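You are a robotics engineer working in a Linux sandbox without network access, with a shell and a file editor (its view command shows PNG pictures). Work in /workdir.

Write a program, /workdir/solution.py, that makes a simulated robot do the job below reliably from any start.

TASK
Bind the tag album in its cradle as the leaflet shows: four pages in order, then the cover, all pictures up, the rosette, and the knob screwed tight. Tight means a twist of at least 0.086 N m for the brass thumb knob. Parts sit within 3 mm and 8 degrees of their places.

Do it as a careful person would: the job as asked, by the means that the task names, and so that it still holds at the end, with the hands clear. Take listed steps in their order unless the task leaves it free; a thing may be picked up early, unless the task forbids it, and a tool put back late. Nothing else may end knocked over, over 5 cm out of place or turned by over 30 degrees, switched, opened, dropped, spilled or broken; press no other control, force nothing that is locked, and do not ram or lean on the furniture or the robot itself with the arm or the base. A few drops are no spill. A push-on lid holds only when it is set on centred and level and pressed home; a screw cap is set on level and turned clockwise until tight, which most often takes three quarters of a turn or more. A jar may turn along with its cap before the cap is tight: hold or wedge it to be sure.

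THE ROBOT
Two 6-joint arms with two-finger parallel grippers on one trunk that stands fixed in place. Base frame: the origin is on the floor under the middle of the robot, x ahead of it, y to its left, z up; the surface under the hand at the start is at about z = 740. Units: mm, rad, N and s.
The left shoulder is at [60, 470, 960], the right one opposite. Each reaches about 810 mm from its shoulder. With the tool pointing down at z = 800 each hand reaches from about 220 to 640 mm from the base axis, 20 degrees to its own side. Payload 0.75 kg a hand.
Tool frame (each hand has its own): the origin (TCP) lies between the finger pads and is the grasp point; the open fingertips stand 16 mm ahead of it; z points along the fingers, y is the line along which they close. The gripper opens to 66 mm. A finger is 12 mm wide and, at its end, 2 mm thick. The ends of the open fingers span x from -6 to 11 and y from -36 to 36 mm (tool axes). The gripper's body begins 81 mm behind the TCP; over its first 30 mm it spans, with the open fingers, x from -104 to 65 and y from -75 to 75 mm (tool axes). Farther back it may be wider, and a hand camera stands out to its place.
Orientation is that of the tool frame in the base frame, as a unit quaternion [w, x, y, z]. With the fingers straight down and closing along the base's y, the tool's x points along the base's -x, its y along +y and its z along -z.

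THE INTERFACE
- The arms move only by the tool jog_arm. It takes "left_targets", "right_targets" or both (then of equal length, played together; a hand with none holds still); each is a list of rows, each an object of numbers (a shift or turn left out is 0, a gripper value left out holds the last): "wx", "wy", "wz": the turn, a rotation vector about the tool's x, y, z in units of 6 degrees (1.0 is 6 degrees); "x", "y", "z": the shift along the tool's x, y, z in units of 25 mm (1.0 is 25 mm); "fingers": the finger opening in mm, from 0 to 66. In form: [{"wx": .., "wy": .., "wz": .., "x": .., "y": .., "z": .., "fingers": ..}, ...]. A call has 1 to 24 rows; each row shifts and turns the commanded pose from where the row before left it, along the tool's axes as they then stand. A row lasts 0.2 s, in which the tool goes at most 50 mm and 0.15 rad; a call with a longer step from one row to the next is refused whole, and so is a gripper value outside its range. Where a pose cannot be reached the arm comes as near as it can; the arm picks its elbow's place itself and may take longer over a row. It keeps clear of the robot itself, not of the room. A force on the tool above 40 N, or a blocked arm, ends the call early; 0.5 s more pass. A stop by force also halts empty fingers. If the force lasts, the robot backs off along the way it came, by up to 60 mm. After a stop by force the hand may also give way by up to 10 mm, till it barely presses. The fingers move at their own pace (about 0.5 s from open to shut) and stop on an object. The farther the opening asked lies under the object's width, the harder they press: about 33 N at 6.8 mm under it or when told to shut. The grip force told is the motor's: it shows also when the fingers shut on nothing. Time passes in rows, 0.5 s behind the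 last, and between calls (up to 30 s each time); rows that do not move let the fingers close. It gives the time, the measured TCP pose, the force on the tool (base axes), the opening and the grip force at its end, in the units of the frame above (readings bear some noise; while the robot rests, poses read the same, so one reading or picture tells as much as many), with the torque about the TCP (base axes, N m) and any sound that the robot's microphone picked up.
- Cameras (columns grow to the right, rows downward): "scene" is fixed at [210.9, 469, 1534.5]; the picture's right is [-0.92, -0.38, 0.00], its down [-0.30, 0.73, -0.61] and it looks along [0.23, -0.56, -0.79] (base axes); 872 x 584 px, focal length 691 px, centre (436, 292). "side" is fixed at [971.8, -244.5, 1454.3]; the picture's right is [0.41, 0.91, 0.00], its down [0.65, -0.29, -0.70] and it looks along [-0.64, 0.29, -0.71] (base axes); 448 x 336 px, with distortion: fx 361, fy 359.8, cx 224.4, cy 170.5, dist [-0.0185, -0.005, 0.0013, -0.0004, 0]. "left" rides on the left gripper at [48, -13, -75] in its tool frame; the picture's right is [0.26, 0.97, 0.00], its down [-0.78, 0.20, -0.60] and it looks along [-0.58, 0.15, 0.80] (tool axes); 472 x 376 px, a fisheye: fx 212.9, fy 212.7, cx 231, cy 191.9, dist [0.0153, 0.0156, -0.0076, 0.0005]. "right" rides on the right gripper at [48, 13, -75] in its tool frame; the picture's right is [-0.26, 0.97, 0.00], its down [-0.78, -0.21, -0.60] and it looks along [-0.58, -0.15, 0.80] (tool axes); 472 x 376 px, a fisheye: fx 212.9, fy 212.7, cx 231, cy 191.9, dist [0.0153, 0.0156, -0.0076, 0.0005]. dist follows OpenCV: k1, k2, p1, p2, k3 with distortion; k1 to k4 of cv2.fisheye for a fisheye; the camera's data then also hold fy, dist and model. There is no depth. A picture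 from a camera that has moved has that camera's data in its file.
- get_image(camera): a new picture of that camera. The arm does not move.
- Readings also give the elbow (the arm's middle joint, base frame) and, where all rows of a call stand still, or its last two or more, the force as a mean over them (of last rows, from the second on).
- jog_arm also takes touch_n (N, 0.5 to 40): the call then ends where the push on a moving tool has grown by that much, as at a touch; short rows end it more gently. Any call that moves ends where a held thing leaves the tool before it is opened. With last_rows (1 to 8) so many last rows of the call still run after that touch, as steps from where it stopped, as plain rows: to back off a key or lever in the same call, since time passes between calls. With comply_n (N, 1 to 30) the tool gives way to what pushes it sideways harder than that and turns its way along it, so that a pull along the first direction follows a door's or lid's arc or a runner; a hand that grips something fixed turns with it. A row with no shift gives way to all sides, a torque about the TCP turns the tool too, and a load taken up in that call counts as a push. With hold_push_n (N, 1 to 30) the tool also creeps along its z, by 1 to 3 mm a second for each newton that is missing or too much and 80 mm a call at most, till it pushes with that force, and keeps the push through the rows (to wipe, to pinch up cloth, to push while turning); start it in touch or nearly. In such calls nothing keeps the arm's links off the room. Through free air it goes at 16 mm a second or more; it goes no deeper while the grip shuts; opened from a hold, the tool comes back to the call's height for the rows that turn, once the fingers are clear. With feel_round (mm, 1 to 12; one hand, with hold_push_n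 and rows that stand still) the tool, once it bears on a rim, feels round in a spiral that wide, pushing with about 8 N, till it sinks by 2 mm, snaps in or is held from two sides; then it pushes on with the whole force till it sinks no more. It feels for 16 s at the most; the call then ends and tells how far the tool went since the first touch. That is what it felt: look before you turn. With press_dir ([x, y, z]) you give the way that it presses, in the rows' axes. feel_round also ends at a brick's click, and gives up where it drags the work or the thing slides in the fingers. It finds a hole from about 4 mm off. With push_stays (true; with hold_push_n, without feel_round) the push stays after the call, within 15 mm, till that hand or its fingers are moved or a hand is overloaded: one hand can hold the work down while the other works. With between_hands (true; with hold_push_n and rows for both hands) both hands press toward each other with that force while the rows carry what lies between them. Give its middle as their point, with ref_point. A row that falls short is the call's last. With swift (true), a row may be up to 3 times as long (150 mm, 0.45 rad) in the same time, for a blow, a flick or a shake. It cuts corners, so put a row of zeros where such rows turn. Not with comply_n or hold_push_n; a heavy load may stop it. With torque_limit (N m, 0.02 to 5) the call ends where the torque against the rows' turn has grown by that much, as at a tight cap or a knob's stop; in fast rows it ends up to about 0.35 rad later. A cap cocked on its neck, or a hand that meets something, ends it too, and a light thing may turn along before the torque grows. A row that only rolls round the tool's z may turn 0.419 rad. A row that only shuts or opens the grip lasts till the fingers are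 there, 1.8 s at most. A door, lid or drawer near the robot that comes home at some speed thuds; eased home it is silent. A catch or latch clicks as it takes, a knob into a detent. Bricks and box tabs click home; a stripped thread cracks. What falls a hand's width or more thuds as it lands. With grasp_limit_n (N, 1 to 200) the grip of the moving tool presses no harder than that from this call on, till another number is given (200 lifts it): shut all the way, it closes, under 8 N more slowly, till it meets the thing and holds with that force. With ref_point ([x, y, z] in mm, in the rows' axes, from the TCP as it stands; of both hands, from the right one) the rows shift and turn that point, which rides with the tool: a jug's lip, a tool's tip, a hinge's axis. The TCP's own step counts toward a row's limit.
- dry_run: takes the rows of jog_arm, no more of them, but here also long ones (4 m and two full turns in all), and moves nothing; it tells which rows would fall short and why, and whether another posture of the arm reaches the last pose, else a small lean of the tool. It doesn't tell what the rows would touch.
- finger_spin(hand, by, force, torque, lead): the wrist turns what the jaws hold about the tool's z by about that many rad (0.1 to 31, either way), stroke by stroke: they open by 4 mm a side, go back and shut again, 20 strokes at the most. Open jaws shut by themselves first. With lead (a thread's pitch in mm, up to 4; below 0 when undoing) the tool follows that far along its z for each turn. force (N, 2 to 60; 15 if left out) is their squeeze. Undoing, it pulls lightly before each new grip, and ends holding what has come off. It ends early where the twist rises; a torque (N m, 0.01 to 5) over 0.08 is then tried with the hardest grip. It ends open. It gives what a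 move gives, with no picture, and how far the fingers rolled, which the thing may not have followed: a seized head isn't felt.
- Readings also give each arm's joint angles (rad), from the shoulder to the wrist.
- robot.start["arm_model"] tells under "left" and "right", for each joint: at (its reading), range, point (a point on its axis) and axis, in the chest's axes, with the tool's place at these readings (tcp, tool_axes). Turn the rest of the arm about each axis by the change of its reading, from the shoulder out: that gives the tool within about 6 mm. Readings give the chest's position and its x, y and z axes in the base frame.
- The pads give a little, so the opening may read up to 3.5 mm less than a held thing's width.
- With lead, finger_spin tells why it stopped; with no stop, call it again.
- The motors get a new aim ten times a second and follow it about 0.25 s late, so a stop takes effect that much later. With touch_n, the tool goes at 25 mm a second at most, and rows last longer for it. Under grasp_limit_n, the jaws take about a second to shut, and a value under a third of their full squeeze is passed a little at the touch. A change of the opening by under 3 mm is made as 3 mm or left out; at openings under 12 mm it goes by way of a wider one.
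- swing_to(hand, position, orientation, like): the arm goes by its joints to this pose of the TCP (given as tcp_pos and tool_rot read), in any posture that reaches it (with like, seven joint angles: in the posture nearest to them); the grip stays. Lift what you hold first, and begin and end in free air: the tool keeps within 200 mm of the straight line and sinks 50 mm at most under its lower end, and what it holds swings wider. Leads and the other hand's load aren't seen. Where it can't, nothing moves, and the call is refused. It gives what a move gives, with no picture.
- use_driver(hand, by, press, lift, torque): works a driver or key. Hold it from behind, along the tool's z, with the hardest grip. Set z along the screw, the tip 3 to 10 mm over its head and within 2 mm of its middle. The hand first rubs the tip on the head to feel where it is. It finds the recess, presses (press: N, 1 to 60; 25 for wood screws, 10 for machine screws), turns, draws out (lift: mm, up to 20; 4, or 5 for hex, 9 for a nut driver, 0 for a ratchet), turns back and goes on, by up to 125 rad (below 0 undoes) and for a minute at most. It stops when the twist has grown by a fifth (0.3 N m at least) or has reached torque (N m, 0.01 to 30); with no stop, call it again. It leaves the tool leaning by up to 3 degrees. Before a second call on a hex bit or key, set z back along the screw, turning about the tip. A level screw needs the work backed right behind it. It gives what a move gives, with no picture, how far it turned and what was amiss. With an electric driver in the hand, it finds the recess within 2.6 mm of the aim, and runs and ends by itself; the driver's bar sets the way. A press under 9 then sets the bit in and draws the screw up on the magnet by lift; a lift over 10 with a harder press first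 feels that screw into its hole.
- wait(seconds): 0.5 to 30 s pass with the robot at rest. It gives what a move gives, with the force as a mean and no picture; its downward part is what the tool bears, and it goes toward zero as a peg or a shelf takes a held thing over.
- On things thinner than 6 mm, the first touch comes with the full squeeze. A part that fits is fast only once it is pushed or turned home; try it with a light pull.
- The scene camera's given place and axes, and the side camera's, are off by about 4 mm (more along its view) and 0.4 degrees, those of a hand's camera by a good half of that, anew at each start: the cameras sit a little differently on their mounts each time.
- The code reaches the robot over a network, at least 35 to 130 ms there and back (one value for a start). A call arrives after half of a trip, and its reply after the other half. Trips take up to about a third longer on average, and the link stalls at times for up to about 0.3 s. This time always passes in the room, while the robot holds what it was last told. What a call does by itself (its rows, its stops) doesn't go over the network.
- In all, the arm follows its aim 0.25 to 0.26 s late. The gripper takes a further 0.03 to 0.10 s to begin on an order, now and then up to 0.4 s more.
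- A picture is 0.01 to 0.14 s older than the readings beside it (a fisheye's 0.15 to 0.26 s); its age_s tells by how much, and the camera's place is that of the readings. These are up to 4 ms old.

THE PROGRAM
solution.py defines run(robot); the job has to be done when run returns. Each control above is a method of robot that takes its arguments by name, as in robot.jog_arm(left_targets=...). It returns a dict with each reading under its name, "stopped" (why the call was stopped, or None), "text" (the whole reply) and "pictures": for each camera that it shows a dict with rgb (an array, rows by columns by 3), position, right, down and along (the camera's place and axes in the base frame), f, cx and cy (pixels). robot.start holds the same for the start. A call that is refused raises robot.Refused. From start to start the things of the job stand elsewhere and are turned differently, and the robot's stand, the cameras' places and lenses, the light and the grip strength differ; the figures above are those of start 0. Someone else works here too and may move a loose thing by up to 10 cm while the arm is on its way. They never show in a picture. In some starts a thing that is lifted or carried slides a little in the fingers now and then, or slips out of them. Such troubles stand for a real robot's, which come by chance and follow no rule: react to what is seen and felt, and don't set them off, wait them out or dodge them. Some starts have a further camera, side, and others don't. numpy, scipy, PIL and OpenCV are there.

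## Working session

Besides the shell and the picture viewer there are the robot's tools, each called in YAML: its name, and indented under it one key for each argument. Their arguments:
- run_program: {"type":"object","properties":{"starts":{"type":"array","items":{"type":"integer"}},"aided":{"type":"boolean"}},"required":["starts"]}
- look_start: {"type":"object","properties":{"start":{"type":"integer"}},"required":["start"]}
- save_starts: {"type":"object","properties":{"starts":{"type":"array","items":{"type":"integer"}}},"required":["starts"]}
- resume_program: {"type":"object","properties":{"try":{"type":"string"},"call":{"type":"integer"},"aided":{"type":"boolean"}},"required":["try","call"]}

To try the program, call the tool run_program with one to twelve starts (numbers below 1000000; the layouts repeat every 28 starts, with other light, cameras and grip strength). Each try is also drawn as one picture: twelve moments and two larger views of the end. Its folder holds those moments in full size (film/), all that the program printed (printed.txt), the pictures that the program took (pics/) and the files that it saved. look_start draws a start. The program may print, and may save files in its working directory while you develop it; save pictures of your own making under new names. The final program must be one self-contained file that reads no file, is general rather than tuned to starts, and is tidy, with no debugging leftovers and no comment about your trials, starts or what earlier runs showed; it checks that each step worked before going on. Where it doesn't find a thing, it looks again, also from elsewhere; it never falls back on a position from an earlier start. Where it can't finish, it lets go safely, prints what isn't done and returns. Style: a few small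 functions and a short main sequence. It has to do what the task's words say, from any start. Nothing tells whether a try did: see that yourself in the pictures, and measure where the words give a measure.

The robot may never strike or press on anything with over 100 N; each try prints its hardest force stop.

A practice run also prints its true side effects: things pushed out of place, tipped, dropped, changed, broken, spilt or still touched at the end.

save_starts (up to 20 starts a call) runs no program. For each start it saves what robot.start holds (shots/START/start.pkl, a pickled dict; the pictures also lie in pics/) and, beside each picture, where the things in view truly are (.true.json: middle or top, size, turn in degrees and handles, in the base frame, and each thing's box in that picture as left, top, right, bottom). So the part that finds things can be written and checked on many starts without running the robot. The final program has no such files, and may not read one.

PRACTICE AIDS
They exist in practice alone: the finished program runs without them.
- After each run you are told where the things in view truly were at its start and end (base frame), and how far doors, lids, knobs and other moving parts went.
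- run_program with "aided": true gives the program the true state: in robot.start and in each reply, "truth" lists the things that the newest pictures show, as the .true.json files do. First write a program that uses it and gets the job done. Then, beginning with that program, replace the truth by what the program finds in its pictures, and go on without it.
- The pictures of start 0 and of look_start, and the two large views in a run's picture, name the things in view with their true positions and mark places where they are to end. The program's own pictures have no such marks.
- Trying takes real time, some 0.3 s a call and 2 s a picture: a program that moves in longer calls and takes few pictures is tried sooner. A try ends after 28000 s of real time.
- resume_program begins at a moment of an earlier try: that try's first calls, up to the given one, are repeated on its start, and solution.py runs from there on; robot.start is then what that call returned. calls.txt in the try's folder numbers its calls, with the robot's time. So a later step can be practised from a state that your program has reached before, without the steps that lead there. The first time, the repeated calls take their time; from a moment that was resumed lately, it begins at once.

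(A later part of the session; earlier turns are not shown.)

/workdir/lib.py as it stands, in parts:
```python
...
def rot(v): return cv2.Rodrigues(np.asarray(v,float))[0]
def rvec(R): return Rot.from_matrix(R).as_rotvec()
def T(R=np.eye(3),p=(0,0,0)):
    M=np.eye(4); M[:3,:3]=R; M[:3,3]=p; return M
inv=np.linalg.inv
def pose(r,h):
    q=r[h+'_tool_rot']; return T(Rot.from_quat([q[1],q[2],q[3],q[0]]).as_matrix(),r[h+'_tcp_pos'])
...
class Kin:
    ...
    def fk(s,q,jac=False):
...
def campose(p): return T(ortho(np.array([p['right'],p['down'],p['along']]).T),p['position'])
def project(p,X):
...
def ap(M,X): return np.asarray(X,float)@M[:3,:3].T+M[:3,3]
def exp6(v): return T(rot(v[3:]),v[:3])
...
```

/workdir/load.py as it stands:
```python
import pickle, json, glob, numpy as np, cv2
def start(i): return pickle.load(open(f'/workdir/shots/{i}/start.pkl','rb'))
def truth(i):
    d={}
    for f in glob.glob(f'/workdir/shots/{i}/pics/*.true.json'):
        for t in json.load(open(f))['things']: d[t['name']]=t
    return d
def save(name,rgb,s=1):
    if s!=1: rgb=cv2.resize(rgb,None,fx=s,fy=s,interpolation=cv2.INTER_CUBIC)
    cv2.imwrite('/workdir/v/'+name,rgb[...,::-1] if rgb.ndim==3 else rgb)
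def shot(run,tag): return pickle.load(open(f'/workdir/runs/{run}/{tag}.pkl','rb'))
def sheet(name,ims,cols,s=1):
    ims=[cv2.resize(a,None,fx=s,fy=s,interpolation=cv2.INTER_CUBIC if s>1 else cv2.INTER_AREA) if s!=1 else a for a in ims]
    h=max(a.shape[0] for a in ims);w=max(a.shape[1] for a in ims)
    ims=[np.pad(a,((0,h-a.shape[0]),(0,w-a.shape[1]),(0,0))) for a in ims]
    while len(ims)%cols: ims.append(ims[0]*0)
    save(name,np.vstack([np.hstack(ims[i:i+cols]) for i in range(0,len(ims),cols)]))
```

run_program:
  starts: [7,13,8,9]
  aided: true

```text
start 7: the program ran to its end; ended at 118 s after 188 calls; force stops 0; side effects: none; picture: runs/004_start7/film.png
truly, at the start (base frame, mm): pink tag page middle [339.0, -205.0, 759.0], turned -90.0 degrees; green tag page middle [514.0, 175.0, 759.0], turned -90.0 degrees; blue tag page middle [474.0, -205.0, 759.0], turned -90.0 degrees; yellow tag page middle [314.0, 175.0, 759.0], turned -90.0 degrees; album front cover middle [414.0, 175.0, 759.0], turned -90.0 degrees; rosette washer middle [344.0, -75.0, 759.0], turned -90.0 degrees; brass thumb knob middle [388.0, 68.0, 753.0], turned -96.0 degrees; album back cover middle [444.0, -15.0, 774.0], turned -90.0 degrees; album project board middle [414.0, -15.0, 762.0], turned -90.0 degrees
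truly, at the end (base frame, mm): pink tag page middle [339.0, -205.0, 759.0], turned -90.0 degrees; green tag page middle [514.0, 175.0, 759.0], turned -90.0 degrees; blue tag page middle [474.0, -205.0, 759.0], turned -90.0 degrees; yellow tag page middle [314.0, 175.0, 759.0], turned -90.0 degrees; album front cover middle [414.0, 175.0, 759.0], turned -90.0 degrees; rosette washer middle [344.0, -75.0, 759.0], turned -90.0 degrees; brass thumb knob middle [388.0, 68.0, 753.0], turned -96.0 degrees; album back cover middle [444.0, -15.0, 774.0], turned -90.0 degrees; album project board middle [414.0, -15.0, 762.0], turned -90.0 degrees; album leaflet middle [741.0, -4.0, 873.0], turned -95.0 degrees
[0.75 0.75 1.2  0.4  0.92 2.12] 4.656986833350492e-06
[ 0.83  0.93  0.81  0.15  1.26 -0.77] 3.467376780008635e-05

start 13: the program ran to its end; ended at 120 s after 188 calls; force stops 0; side effects: none; picture: runs/004_start13/film.png
truly, at the start (base frame, mm): pink tag page middle [339.0, -205.0, 759.0], turned -90.0 degrees; green tag page middle [514.0, 175.0, 759.0], turned -90.0 degrees; blue tag page middle [474.0, -205.0, 759.0], turned -90.0 degrees; yellow tag page middle [314.0, 175.0, 759.0], turned -90.0 degrees; album front cover middle [414.0, 175.0, 759.0], turned -90.0 degrees; rosette washer middle [344.0, -75.0, 759.0], turned -90.0 degrees; brass thumb knob middle [425.0, 79.0, 753.0], turned 99.0 degrees; album back cover middle [444.0, -15.0, 774.0], turned -90.0 degrees; album project board middle [414.0, -15.0, 762.0], turned -90.0 degrees
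truly, at the end (base frame, mm): pink tag page middle [339.0, -205.0, 759.0], turned -90.0 degrees; green tag page middle [514.0, 175.0, 759.0], turned -90.0 degrees; blue tag page middle [474.0, -205.0, 759.0], turned -90.0 degrees; yellow tag page middle [314.0, 175.0, 759.0], turned -90.0 degrees; album front cover middle [414.0, 175.0, 759.0], turned -90.0 degrees; rosette washer middle [344.0, -75.0, 759.0], turned -90.0 degrees; brass thumb knob middle [425.0, 79.0, 753.0], turned 99.0 degrees; album back cover middle [444.0, -15.0, 774.0], turned -90.0 degrees; album project board middle [414.0, -15.0, 762.0], turned -90.0 degrees; album leaflet middle [739.0, 12.0, 873.0], turned -93.0 degrees
[0.75 0.75 1.2  0.4  0.92 2.12] 1.1447241533494908e-05
[ 0.83  0.93  0.8   0.15  1.26 -0.77] 6.557831804840397e-06

start 8: the program crashed; ended at 70 s after 97 calls; force stops 0; side effects: none; picture: runs/004_start8/film.png
truly, at the start (base frame, mm): pink tag page middle [389.0, -255.0, 759.0], turned -90.0 degrees; green tag page middle [564.0, 125.0, 759.0], turned -90.0 degrees; blue tag page middle [524.0, -255.0, 759.0], turned -90.0 degrees; yellow tag page middle [364.0, 125.0, 759.0], turned -90.0 degrees; album front cover middle [464.0, 125.0, 759.0], turned -90.0 degrees; rosette washer middle [394.0, -125.0, 759.0], turned -90.0 degrees; brass thumb knob middle [491.0, 21.0, 753.0], turned -40.0 degrees; album back cover middle [494.0, -65.0, 774.0], turned -90.0 degrees; album project board middle [464.0, -65.0, 762.0], turned -90.0 degrees
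truly, at the end (base frame, mm): pink tag page middle [389.0, -255.0, 759.0], turned -90.0 degrees; green tag page middle [564.0, 125.0, 759.0], turned -90.0 degrees; blue tag page middle [524.0, -255.0, 759.0], turned -90.0 degrees; yellow tag page middle [364.0, 125.0, 759.0], turned -90.0 degrees; album front cover middle [464.0, 125.0, 759.0], turned -90.0 degrees; rosette washer middle [394.0, -125.0, 759.0], turned -90.0 degrees; brass thumb knob middle [491.0, 21.0, 753.0], turned -40.0 degrees; album back cover middle [494.0, -65.0, 774.0], turned -90.0 degrees; album project board middle [464.0, -65.0, 762.0], turned -90.0 degrees; album leaflet middle [797.0, -102.0, 873.0], turned -92.0 degrees
[0.62 0.78 1.15 0.43 0.99 1.99] 2.236323917668963e-06
[ 0.83  1.09  0.33  0.13  1.47 -0.74] 59.13748346219961
Traceback (most recent call last):
  File "solution.py", line 18, in run
    for i,a in enumerate(ramp): step(s*a, f'{A.h[0]}{i:02d}' if i%3==0 else None)
                                ~~~~^^^^^^^^^^^^^^^^^^^^^^^^^^^^^^^^^^^^^^^^^^^^^
  File "solution.py", line 13, in step
    q=q0+dq; A.play([A.k.fk(q)]*rows); f=fineq(A.k,A.r,A.h)
             ~~~~~~^^^^^^^^^^^^^^^^^^
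  File "/workdir/lib.py", line 58, in play
    s.r=s.robot.jog_arm(**{s.h+'_targets':rows},**kw)
        ~~~~~~~~~~~~~~~^^^^^^^^^^^^^^^^^^^^^^^^^^^^^^
Refused: row 1 steps farther than a row can; nothing moved

start 9: the program crashed; ended at 74 s after 97 calls; force stops 0; side effects: none; picture: runs/004_start9/film.png
truly, at the start (base frame, mm): pink tag page middle [389.0, -255.0, 759.0], turned -90.0 degrees; green tag page middle [564.0, 125.0, 759.0], turned -90.0 degrees; blue tag page middle [524.0, -255.0, 759.0], turned -90.0 degrees; yellow tag page middle [364.0, 125.0, 759.0], turned -90.0 degrees; album front cover middle [464.0, 125.0, 759.0], turned -90.0 degrees; rosette washer middle [394.0, -125.0, 759.0], turned -90.0 degrees; brass thumb knob middle [419.0, 26.0, 753.0], turned -175.0 degrees; album project board middle [464.0, -65.0, 762.0], turned -90.0 degrees; album back cover middle [494.0, -65.0, 774.0], turned -90.0 degrees; album leaflet middle [770.0, -91.0, 873.0], turned -81.0 degrees
truly, at the end (base frame, mm): pink tag page middle [389.0, -255.0, 759.0], turned -90.0 degrees; green tag page middle [564.0, 125.0, 759.0], turned -90.0 degrees; blue tag page middle [524.0, -255.0, 759.0], turned -90.0 degrees; yellow tag page middle [364.0, 125.0, 759.0], turned -90.0 degrees; album front cover middle [464.0, 125.0, 759.0], turned -90.0 degrees; rosette washer middle [394.0, -125.0, 759.0], turned -90.0 degrees; brass thumb knob middle [419.0, 26.0, 753.0], turned -175.0 degrees; album back cover middle [494.0, -65.0, 774.0], turned -90.0 degrees; album project board middle [464.0, -65.0, 762.0], turned -90.0 degrees; album leaflet middle [770.0, -91.0, 873.0], turned -81.0 degrees
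[0.62 0.78 1.15 0.43 0.99 1.99] 9.598394082987465e-06
[ 0.83  1.09  0.33  0.13  1.47 -0.74] 59.1902399365149
Traceback (most recent call last):
  File "solution.py", line 18, in run
    for i,a in enumerate(ramp): step(s*a, f'{A.h[0]}{i:02d}' if i%3==0 else None)
                                ~~~~^^^^^^^^^^^^^^^^^^^^^^^^^^^^^^^^^^^^^^^^^^^^^
  File "solution.py", line 13, in step
    q=q0+dq; A.play([A.k.fk(q)]*rows); f=fineq(A.k,A.r,A.h)
             ~~~~~~^^^^^^^^^^^^^^^^^^
  File "/workdir/lib.py", line 58, in play
    s.r=s.robot.jog_arm(**{s.h+'_targets':rows},**kw)
        ~~~~~~~~~~~~~~~^^^^^^^^^^^^^^^^^^^^^^^^^^^^^^
Refused: row 1 steps farther than a row can; nothing moved
```

```bash
cd /workdir; ls runs; python3 -c "import matplotlib; print(matplotlib.__version__)"
```

```text
002_start0
003_start0
003_start3
004_start13
004_start7
004_start8
004_start9Traceback (most recent call last):
  File "<string>", line 1, in <module>
    import matplotlib; print(matplotlib.__version__)
    ^^^^^^^^^^^^^^^^^
ModuleNotFoundError: No module named 'matplotlib'
```

```bash
cd /workdir; python3 -c "
from lib import *
np.set_printoptions(precision=1,suppress=True,linewidth=200,formatter={'float':lambda v:f'{v:6.1f}'})
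for st in (7,13):
  log=pickle.load(open(f'runs/004_start{st}/log.pkl','rb'))
  for h in ('right','left'):
    l=[x for x in log if x[0]==h]; q0=l[0][1]
    C=np.array([x[1] for x in l]);Q=np.array([x[2] for x in l]);Tq=np.array([x[3] for x in l])
    print(st,h,'kp',np.array([np.polyfit(C[:,j]-Q[:,j],Tq[:,j],1)[0] for j in range(6)]),'off mrad',np.array([1000*np.polyfit(Tq[:,j],C[:,j]-Q[:,j],1)[1] for j in range(6)]))
    if st==7 and h=='right':
      for c,q in zip(C[:36],Q): print((c[:2]-q0[:2])*1000,'|',(q-q0)*1000,'|',(c-q)*1000)
    else:
      for i in (6,8,10,22,25,28): print('   ',(C[i]-Q[i])*1000)
    print(' big steps', np.array([[(C-Q)[36+4*j+k,j]*1000 for k in range(4)] for j in range(6)]).ravel())
"
```

```text
7 right kp [-199.3    6.2 -338.7   -8.2 -277.3   -7.8] off mrad [  -0.3   -7.9    5.9    0.8   -5.6   -2.9]
[   0.0    0.0] | [   1.6   -8.5    7.8    2.0    7.9   -3.3] | [  -1.6    8.5   -7.8   -2.0   -7.9    3.3]
[   4.0   -4.0] | [   2.2   -8.5    8.0    2.7    5.0    2.4] | [   1.8    4.5   -4.0    1.3   -1.0    1.6]
[   8.0   -8.0] | [   3.8   -8.5    7.5    8.6    8.2    3.4] | [   4.2    0.5    0.5   -0.6   -0.2    4.6]
[  12.0  -12.0] | [   8.7   -8.4    8.0    8.4   13.8   11.8] | [   3.3   -3.6    4.0    3.6   -1.8    0.2]
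[  16.0  -16.0] | [  13.5   -8.0    7.8   11.9   18.4   15.1] | [   2.5   -8.0    8.2    4.1   -2.4    0.9]
[  20.0  -20.0] | [  16.4   -8.7    8.8   17.4   22.6   18.4] | [   3.6  -11.3   11.2    2.6   -2.6    1.6]
[  24.0  -24.0] | [  21.3   -8.9   13.0   21.9   27.2   22.0] | [   2.7  -15.1   11.0    2.1   -3.2    2.0]
[  28.0  -28.0] | [  25.5   -9.6   17.0   23.0   27.1   26.2] | [   2.5  -18.4   11.0    5.0    0.9    1.8]
[  32.0  -32.0] | [  30.5  -10.0   24.1   27.5   29.0   30.5] | [   1.5  -22.0    7.9    4.5    3.0    1.5]
[  36.0  -36.0] | [  34.9   -9.9   24.6   32.0   35.9   38.4] | [   1.1  -26.1   11.4    4.0    0.1   -2.4]
[  40.0  -40.0] | [  37.5  -10.9   26.2   36.3   39.7   39.9] | [   2.5  -29.1   13.8    3.7    0.3    0.1]
[  36.0  -36.0] | [  38.6  -10.3   27.2   33.9   45.0   40.0] | [  -2.6  -25.7    8.8    2.1   -9.0   -4.0]
[  32.0  -32.0] | [  34.4  -10.7   27.0   32.5   40.0   39.4] | [  -2.4  -21.3    5.0   -0.5   -8.0   -7.4]
[  28.0  -28.0] | [  32.6  -10.4   25.8   28.0   39.5   37.8] | [  -4.6  -17.6    2.2    0.0  -11.5   -9.8]
[  24.0  -24.0] | [  28.4  -11.1   24.2   21.3   33.2   30.7] | [  -4.4  -12.9   -0.2    2.7   -9.2   -6.7]
[  20.0  -20.0] | [  21.3  -10.2   16.5   21.3   32.7   25.9] | [  -1.3   -9.8    3.5   -1.3  -12.7   -5.9]
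[  16.0  -16.0] | [  17.4  -10.4   15.8   20.5   21.8   14.6] | [  -1.4   -5.6    0.2   -4.5   -5.8    1.4]
[  12.0  -12.0] | [  15.0   -9.4   11.7   12.6   21.3   13.9] | [  -3.0   -2.6    0.3   -0.6   -9.3   -1.9]
[   8.0   -8.0] | [  12.5   -9.6    7.1    3.6   17.0   14.7] | [  -4.5    1.6    0.9    4.4   -9.0   -6.7]
[   4.0   -4.0] | [   8.1   -6.3   -1.5    1.1   17.4   16.8] | [  -4.1    2.3    5.5    2.9  -13.4  -12.8]
[   0.0    0.0] | [   3.7   -4.6   -3.4   -1.8   14.8   11.7] | [  -3.7    4.6    3.4    1.8  -14.8  -11.7]
[  -4.0    4.0] | [  -0.1   -3.7   -3.9   -4.1    4.2    2.1] | [  -3.9    7.7   -0.1    0.1   -8.2   -6.1]
[  -8.0    8.0] | [  -4.6    2.0   -6.3   -3.9    0.5   -5.7] | [  -3.4    6.0   -1.7   -4.1   -8.5   -2.3]
[ -12.0   12.0] | [  -9.8    7.5  -12.9   -9.1    0.9   -7.6] | [  -2.2    4.5    0.9   -2.9  -12.9   -4.4]
[ -16.0   16.0] | [ -12.5    9.6  -15.9  -14.0   -7.3  -13.0] | [  -3.5    6.4   -0.1   -2.0   -8.7   -3.0]
[ -20.0   20.0] | [ -18.2   14.2  -17.4  -15.3  -15.7  -21.1] | [  -1.8    5.8   -2.6   -4.7   -4.3    1.1]
[ -24.0   24.0] | [ -22.7   15.8  -17.7  -16.4  -18.1  -21.4] | [  -1.3    8.2   -6.3   -7.6   -5.9   -2.6]
[ -28.0   28.0] | [ -24.8   21.7  -24.6  -27.6  -20.2  -27.0] | [  -3.2    6.3   -3.4   -0.4   -7.8   -1.0]
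[ -28.0   28.0] | [ -24.3   24.3  -28.2  -29.6  -20.6  -26.9] | [  -3.7    3.7    0.2    1.6   -7.4   -1.1]
[ -24.0   24.0] | [ -24.6   23.7  -28.0  -24.4  -20.2  -23.3] | [   0.6    0.3    4.0    0.4   -3.8   -0.7]
[ -20.0   20.0] | [ -20.7   24.0  -27.9  -24.7  -14.8  -14.3] | [   0.7   -4.0    7.9    4.7   -5.2   -5.7]
[ -16.0   16.0] | [ -17.4   23.3  -17.8  -18.2  -18.0  -14.4] | [   1.4   -7.3    1.8    2.2    2.0   -1.6]
[ -12.0   12.0] | [ -14.9   23.3  -16.7  -13.8  -16.8  -13.2] | [   2.9  -11.3    4.7    1.8    4.8    1.2]
[  -8.0    8.0] | [ -11.9   22.9  -14.3  -10.1   -6.6   -6.7] | [   3.9  -14.9    6.3    2.1   -1.4   -1.3]
[  -4.0    4.0] | [  -6.0   22.7  -14.2  -10.5   -1.6   -2.0] | [   2.0  -18.7   10.2    6.5   -2.4   -2.0]
[   0.0    0.0] | [  -3.5   23.0  -11.1    0.9    0.1   -0.2] | [   3.5  -23.0   11.1   -0.9   -0.1    0.2]
 big steps [   3.7   -3.9   -4.3    1.9    7.3  -25.9  -36.6   -5.0   11.2  -10.1    7.8   19.6    7.3   -5.0   -8.0    6.6    4.8  -14.8  -16.0   -2.4    5.5   -7.5  -14.9    6.3]
7 left kp [ -74.1   26.3 -143.0  -16.8 -259.7   -6.6] off mrad [   1.1   -7.9    3.2    1.0   -3.7    0.4]
    [   0.9  -11.9    9.1    6.3   -0.5   -1.0]
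    [   2.6  -18.6    4.1    2.6   -3.8    3.8]
    [   1.4  -26.4   12.3    7.0   -2.6   -0.7]
    [  -2.4    6.4    1.4    0.3   -8.3   -3.2]
    [   0.8    0.7    5.9   -3.3  -10.8    2.2]
    [   1.2   -1.3   10.6   -1.6  -10.9    2.7]
 big steps [   2.7   -3.1   -1.0    0.6    3.4  -27.2  -32.3   -0.5    9.7   -5.0  -12.8   12.1    7.1   -7.4   -7.0    7.6   -1.0  -12.4  -18.4   13.2    8.1   -1.1   -4.1    8.4]
13 right kp [-213.2  -33.0 -339.4    1.7 -236.8   -3.3] off mrad [   0.5   -7.3    4.3   -1.5   -4.8    0.0]
    [   2.7  -13.4    8.0   -0.6   -0.3    0.6]
    [   3.0  -21.6   11.0    3.6   -0.2   -1.0]
    [   2.4  -29.6    6.5    1.3    2.3    4.2]
    [  -1.9    4.3    2.8   -1.4  -14.0   -3.5]
    [  -1.2    2.4    6.1   -7.1  -12.3   -0.1]
    [   0.6    7.3   -1.9  -13.7   -7.8    7.4]
 big steps [   2.6   -4.1   -3.6    2.3    9.0  -20.7  -40.2   -7.1    6.7  -10.9   -7.1    8.9    5.0   -3.2   -5.0    8.3   -1.0  -16.2  -14.6   -0.1    3.8   -3.0   -8.1    2.6]
13 left kp [-148.5   23.2 -299.7  -14.3 -380.2   -6.4] off mrad [   0.2  -14.8    7.5   -1.3   -7.2   -0.5]
    [   2.8  -27.5   19.4    1.6   -8.1    5.5]
    [   1.9  -34.8   11.8    3.9    0.1   -1.3]
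    [   2.0  -36.6    7.5    1.7   -1.8    1.3]
    [  -1.1    6.1   -1.4   -6.9   -6.4   -0.5]
    [  -1.4    2.8    2.8   -8.0  -10.3   -3.3]
    [  -0.8    0.2    5.2   -7.2  -13.9   -3.8]
 big steps [   2.0   -2.8   -1.4    3.1    3.3  -26.8  -43.7  -12.5   16.4   -0.0    7.4    8.4    4.1   -7.7   -6.4    3.5    3.6  -17.6  -12.5    3.3    7.9   -7.1   -4.1    9.7]
```

```bash
cd /workdir; python3 -c "
from lib import *
from load import *
np.set_printoptions(precision=1,suppress=True,linewidth=200,formatter={'float':lambda v:f'{v:6.1f}'})
s=start(7);k=Kin(s,'right')
log=pickle.load(open(f'runs/004_start7/log.pkl','rb'));q0=log[0][1]
for i in range(0,36,3):
    d=shot('004_start7',f'r{i:02d}'); r=d['last']; q=np.array(r['right_joint angles'])[J]; G=pose(r,'right'); M=k.fk(q); C=inv(G)@campose(d['pic'])
    if i==0: C0=C
    print((log[i][1]-q0)[:2]*1000,(q-q0)*1000,'|',G[:3,3]-M[:3,3],rvec(G[:3,:3]@M[:3,:3].T)*1000,'|',C[:3,3],rvec(C[:3,:3]@C0[:3,:3].T)*1000)
"
```

```text
[   0.0    0.0] [   2.0   -9.0    7.1    1.2    7.7   -4.1] | [  -0.1   -0.2   -0.5] [   0.3    2.4   -2.4] | [  49.0   12.6  -74.8] [   0.0    0.0    0.0]
[  12.0  -12.0] [   9.0   -9.0    8.1    8.2   13.7   11.9] | [   0.1   -0.1   -0.3] [  -0.4    1.5    0.3] | [  49.0   12.5  -74.8] [  -1.7    0.6    0.6]
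[  24.0  -24.0] [  21.0   -9.0   13.1   21.2   26.7   21.9] | [  -0.2    0.2   -0.0] [   0.2    2.2    0.5] | [  48.6   12.7  -74.7] [  -2.3    0.5    1.8]
[  36.0  -36.0] [  35.0  -10.0   24.1   31.2   35.7   37.9] | [  -0.2   -0.1   -0.2] [   0.7    1.8   -1.3] | [  48.7   12.4  -74.7] [   0.5   -1.4    0.8]
[  32.0  -32.0] [  35.0  -10.0   27.1   33.2   39.7   39.9] | [   0.4   -0.3    0.4] [  -0.3   -1.3    0.8] | [  49.1   12.7  -74.9] [  -1.2    1.4    2.0]
[  20.0  -20.0] [  21.0  -10.0   17.1   21.2   32.7   25.9] | [   0.0    0.3    0.4] [   0.1   -0.0    0.4] | [  48.9   12.5  -74.9] [  -1.5    1.5    0.4]
[   8.0   -8.0] [  12.0  -10.0    7.1    3.2   16.7   14.9] | [  -0.4    0.2   -0.2] [   0.2    1.6    1.2] | [  49.0   12.6  -75.0] [  -1.9   -0.5    1.5]
[  -4.0    4.0] [  -0.0   -4.0   -3.9   -3.8    4.7    2.9] | [   0.1   -0.1   -0.2] [   1.1   -1.4    1.4] | [  49.1   12.8  -74.8] [  -0.4   -0.8    1.8]
[ -16.0   16.0] [ -12.0   10.0  -15.9  -13.8   -7.3  -13.1] | [   0.2   -0.2    0.3] [   0.1   -0.8   -0.7] | [  48.7   12.4  -74.6] [  -0.3    0.7    0.6]
[ -28.0   28.0] [ -24.0   23.0  -24.9  -27.8  -20.3  -27.1] | [   0.3   -0.3    0.7] [   2.0   -1.0   -1.3] | [  49.2   13.0  -74.7] [  -0.9   -1.0    0.6]
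[ -20.0   20.0] [ -21.0   24.0  -27.9  -24.8  -14.3  -14.1] | [  -0.1    0.1    0.0] [   1.3   -1.4    0.1] | [  49.0   12.5  -74.8] [   1.1   -0.9    0.4]
[  -8.0    8.0] [ -12.0   23.0  -13.9  -10.8   -6.3   -7.1] | [   0.0    0.3    0.3] [   1.5    0.3   -0.9] | [  48.8   12.3  -74.8] [  -0.3    0.1   -0.6]
```

```bash
cd /workdir; python3 -c "
from load import *
ims=[]
for r,t in [('004_start7','r00'),('004_start13','r00'),('004_start8','r00'),('004_start9','r00'),('004_start7','l00'),('004_start13','l00'),('003_start3','r1'),('003_start3','l1')]:
    ims.append(shot(r,t)['pic']['rgb'])
f=[]
for a in ims[:4]:
    a=cv2.GaussianBlur(a.astype(np.float32),(0,0),.7); s=a.sum(2)+30
    m=(a[...,0]+a[...,2]-2*a[...,1])/s; w=(a[...,0]-a[...,2])/s
    f.append(np.repeat(np.clip(np.hstack([m[:300,120:356]*900+128,w[:300,120:356]*500+128]),0,255).astype(np.uint8)[...,None],3,2))
sheet('a.png',ims+f,4)
"
```

```text
(no output)
```

View /workdir/v/a.png

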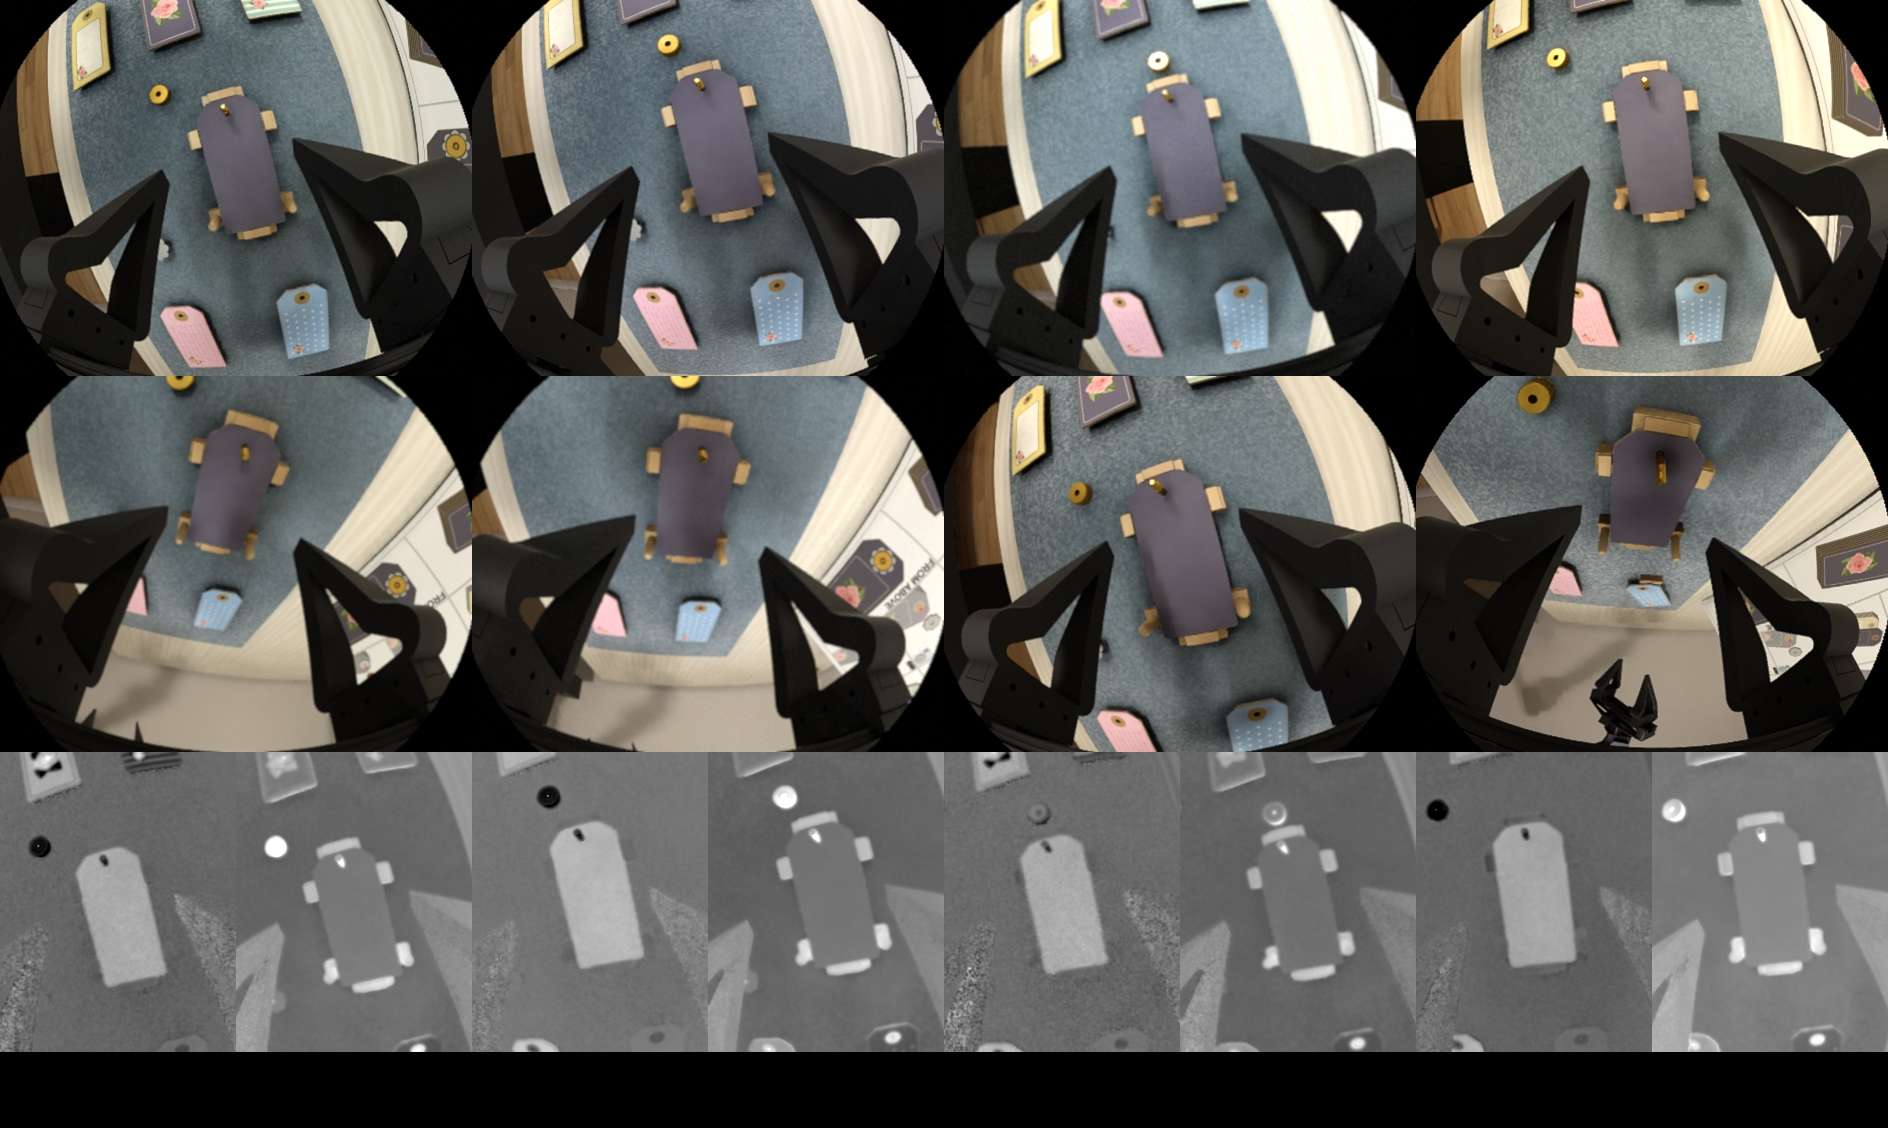

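```bash
cd /workdir; cat > vis.py <<'E'
from lib import *
from scipy.ndimage import map_coordinates
class View:
    def __init__(s,pic):
        s.p=pic; s.pose=campose(pic); s.rgb=pic['rgb']
        a=cv2.GaussianBlur(pic['rgb'].astype(np.float32),(0,0),.6); t=a.sum(2)+30
        s.ch=dict(purple=(a[...,0]+a[...,2]-2*a[...,1])/t*4,warm=(a[...,0]-a[...,2])/t*3,bright=t/400)
    def px(s,X): return project(s.p,X)
    def at(s,ch,uv): return map_coordinates(s.ch[ch],[uv[...,1],uv[...,0]],order=1,mode='nearest')
    def flat(s,img,M,box,z,res):
        X,Y=np.meshgrid(np.arange(box[0],box[1],res),np.arange(box[2],box[3],res))
        uv=s.px(ap(M,np.stack([X,Y,X*0+z],-1))).astype(np.float32)
        return cv2.remap(img,uv[...,0],uv[...,1],cv2.INTER_LINEAR),uv
def seg(a,b,step=3,margin=1.5):
    a=np.array(a,float);b=np.array(b,float);L=np.linalg.norm(b-a);t=(b-a)/L
    n=max(2,int((L-2*margin)/step)+1); P=a+np.linspace(margin,L-margin,n)[:,None]*t
    return P,np.tile([t[1],-t[0],0],(n,1)),np.tile(t,(n,1))
def cat(parts): return [np.vstack(x) for x in zip(*parts)]
TAG=np.array([(27,-57.5),(27,45.5),(15,57.5),(-15,57.5),(-27,45.5),(-27,-57.5)])
def outline(z=0): 
    C=np.c_[TAG,np.full(6,z)]; return cat([seg(C[i],C[(i+1)%6]) for i in range(6)])
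def circle(c,r,n=24):
    a=np.arange(n)*2*np.pi/n; N=np.c_[np.cos(a),np.sin(a),a*0]; return c+r*N,N,np.c_[-N[:,1],N[:,0],a*0]
def rod(eye,xy,r,z0,z1,rt=None,step=1.5):
    d=eye[:2]-xy; D=np.linalg.norm(d); d=np.r_[d/D,0]; e=np.array([-d[1],d[0],0]); out=[]
    for sg in (1,-1):
        n=d*r/D+sg*e*np.sqrt(max(0,1-(r/D)**2)); z=np.arange(z0,z1-1,step)
        out.append((np.r_[xy,0]+n*r+z[:,None]*[0,0,1],np.tile(n,(len(z),1)),np.tile([0,0,1.],(len(z),1))))
    P,N,Tn=circle(np.r_[xy,z1],rt or r,16); k=N@d<-.3; out.append((P[k],N[k],Tn[k]))
    return cat(out)
def edges(v,M,P,N,Tn,ch,reach,floor):
    uv=v.px(ap(M,P)); t=v.px(ap(M,P+Tn*.1))-uv; n=np.c_[t[:,1],-t[:,0]]; n/=np.linalg.norm(n,axis=1)[:,None]
    n*=np.sign(((v.px(ap(M,P+N*.1))-uv)*n).sum(1))[:,None]
    s=np.arange(-reach-1.5,reach+1.51,.5); tt=np.c_[-n[:,1],n[:,0]]
    prof=sum(v.at(ch,uv[:,None]+s[None,:,None]*n[:,None]+k*tt[:,None]) for k in(-1,0,1))/3
    g=prof[:,:-4]-prof[:,4:]; s=s[2:-2]
    i=np.argmax((g*np.exp(-.5*(s/reach)**2))[:,1:-1],1)+1; k=np.arange(len(i))
    for _ in range(2): i=np.clip(i+(g[k,i+1]>g[k,i])-(g[k,i-1]>g[k,i]).astype(int),1,len(s)-2)
    a,b,c=g[k,i-1],g[k,i],g[k,i+1]
    off=s[i]+.25*np.clip((a-c)/np.minimum(a-2*b+c,-1e-9),-2,2)
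    h,w=v.rgb.shape[:2]
    ok=(b>floor)&(b>=a)&(b>=c)&(uv>3).all(1)&(uv<[w-4,h-4]).all(1)
    return uv+off[:,None]*n,n,ok
def solve(v,M,P,uv,n,w,M0,sig,c,it=3):
    for _ in range(it):
        r=((v.px(ap(M,P))-uv)*n).sum(1); Jm=np.empty((len(P),6))
        for j in range(6):
            d=np.zeros(6);d[j]=1e-2 if j<3 else 1e-4
            Jm[:,j]=(((v.px(ap(M@exp6(d),P))-uv)*n).sum(1)-r)/d[j]
        ww=w/(1+(r/c)**2)**2; D=inv(M0)@M; pr=np.r_[D[:3,3],rvec(D[:3,:3])]
        H=Jm.T@(Jm*ww[:,None])+np.diag(1/sig**2)
        M=M@exp6(-np.linalg.solve(H,Jm.T@(ww*r)+pr/sig**2))
    return M,((v.px(ap(M,P))-uv)*n).sum(1)
def fit(v,M,model,sig=np.array([10,10,10,.1,.1,.1]),reaches=(10,6,4,3,2,2),draw=None):
    M0=M
    for reach in reaches:
        Ps=[];U=[];Ns=[];W=[];tot=0
        for (P,N,Tn),ch,floor,w in model(inv(M)[:3,3]):
            uv,n,ok=edges(v,M,P,N,Tn,ch,reach,floor); Ps.append(P[ok]);U.append(uv[ok]);Ns.append(n[ok]);W.append(np.full(ok.sum(),w));tot+=len(P)
        P,uv,n,w=np.vstack(Ps),np.vstack(U),np.vstack(Ns),np.concatenate(W)
        M,r=solve(v,M,P,uv,n,w,M0,sig,max(1,reach/2))
    if draw is not None:
        im=cv2.resize(v.rgb,None,fx=4,fy=4,interpolation=cv2.INTER_CUBIC)
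        for (Q,_,_),*_ in model(inv(M)[:3,3]):
            for p in v.px(ap(M,Q)): cv2.circle(im,tuple(np.int32((p+.5)*4)),1,(255,0,0),-1)
        for p in uv: cv2.circle(im,tuple(np.int32((p+.5)*4)),1,(0,255,0),-1)
        c=np.int32(v.px(ap(M,P)).mean(0)*4); x,y=max(0,c[0]-260),max(0,c[1]-380); draw.append(im[y:y+760,x:x+520])
    return M,(np.abs(r)<1).sum()/tot,np.sqrt(np.mean(np.minimum(r*r,1)))
POST=np.array([0,44.5])
def cradle(eye):
    return [(outline(15),'purple',.04,1),(rod(eye,POST,2,20,41,1.6),'warm',.05,1)]+[(rod(eye,np.array([x,-40]),3.75,27,36,2.5),'warm',.05,.3) for x in(-31.5,31.5)]
def coarse(v,M,ch,poly,z,R=30):
    res=1.; box=(-70-R,70+R,-70-R,70+R); im,_=v.flat(v.ch[ch],M,box,z,res); best=(-1,)
    for a in np.radians(np.arange(-9,10,3)):
        t=np.zeros((140,140),np.float32); q=poly@rot([0,0,a])[:2,:2].T+70; cv2.fillPoly(t,[np.int32(q*16)],1,shift=4)
        m=cv2.dilate(t,np.ones((13,13))); t=(t-t.sum()/m.sum())*m
        sc=cv2.matchTemplate(im,t,cv2.TM_CCORR); _,mx,_,loc=cv2.minMaxLoc(sc)
        if mx>best[0]: best=(mx,a,loc)
    return M@T(rot([0,0,best[1]]),(best[2][0]-R,best[2][1]-R,0))
E
cat > t1.py <<'E'
from vis import *
from load import *
dr=[]
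for r,t in [('004_start7','r00'),('004_start8','r00'),('004_start7','l00'),('003_start0','r1'),('003_start3','l1'),('003_start0','l1'),('004_start13','l00'),('004_start9','r00')]:
    st=int(r.split('start')[1]); c=truth(st)['album back cover']['centre']; W=T(p=(c[0],c[1],748))
    v=View(shot(r,t)['pic']); M=inv(v.pose)@W; t0=time.time()
    M=coarse(v,M,'purple',TAG,15); M,q,e=fit(v,M,cradle,draw=dr); Ct=W@inv(M)
    print(r,t,q,e,Ct[:3,3]-v.pose[:3,3],np.degrees(rvec(Ct[:3,:3]@v.pose[:3,:3].T)),time.time()-t0)
sheet('a.png',dr[:4],4)
E
python3 t1.py
```

```text
004_start7 r00 0.7627118644067796 0.6056714744632201 [-4.47 23.4   2.22] [-3.83 -3.54 -1.  ] 0.03621506690979004
004_start8 r00 0.659217877094972 0.6321437445993467 [ 6.17 -1.92  6.9 ] [1.52 1.66 0.54] 0.03251934051513672
004_start7 l00 0.8192090395480226 0.5492417158140358 [-1.18  2.51 -3.25] [-1.51 -0.09  0.38] 0.03186392784118652
003_start0 r1 0.7570621468926554 0.5646819782449108 [ 7.69 -8.55  4.75] [ 1.29  2.22 -2.78] 0.03255867958068848
003_start3 l1 0.9090909090909091 0.4250717959363786 [-3.93 -4.3  -2.29] [ 2.62 -5.55 -4.33] 0.03162193298339844
003_start0 l1 0.8863636363636364 0.42457302581624834 [ 0.41  3.17 -1.67] [-0.53 -3.25 -2.41] 0.031407833099365234
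004_start13 l00 0.848314606741573 0.5888760511257783 [-0.93 -1.5  -3.64] [ 3.27 -5.82 -5.2 ] 0.031748294830322266
004_start9 r00 0.7344632768361582 0.5616527116240942 [-9.12  8.18 -6.96] [-3.53 -2.    5.65] 0.031229734420776367
```

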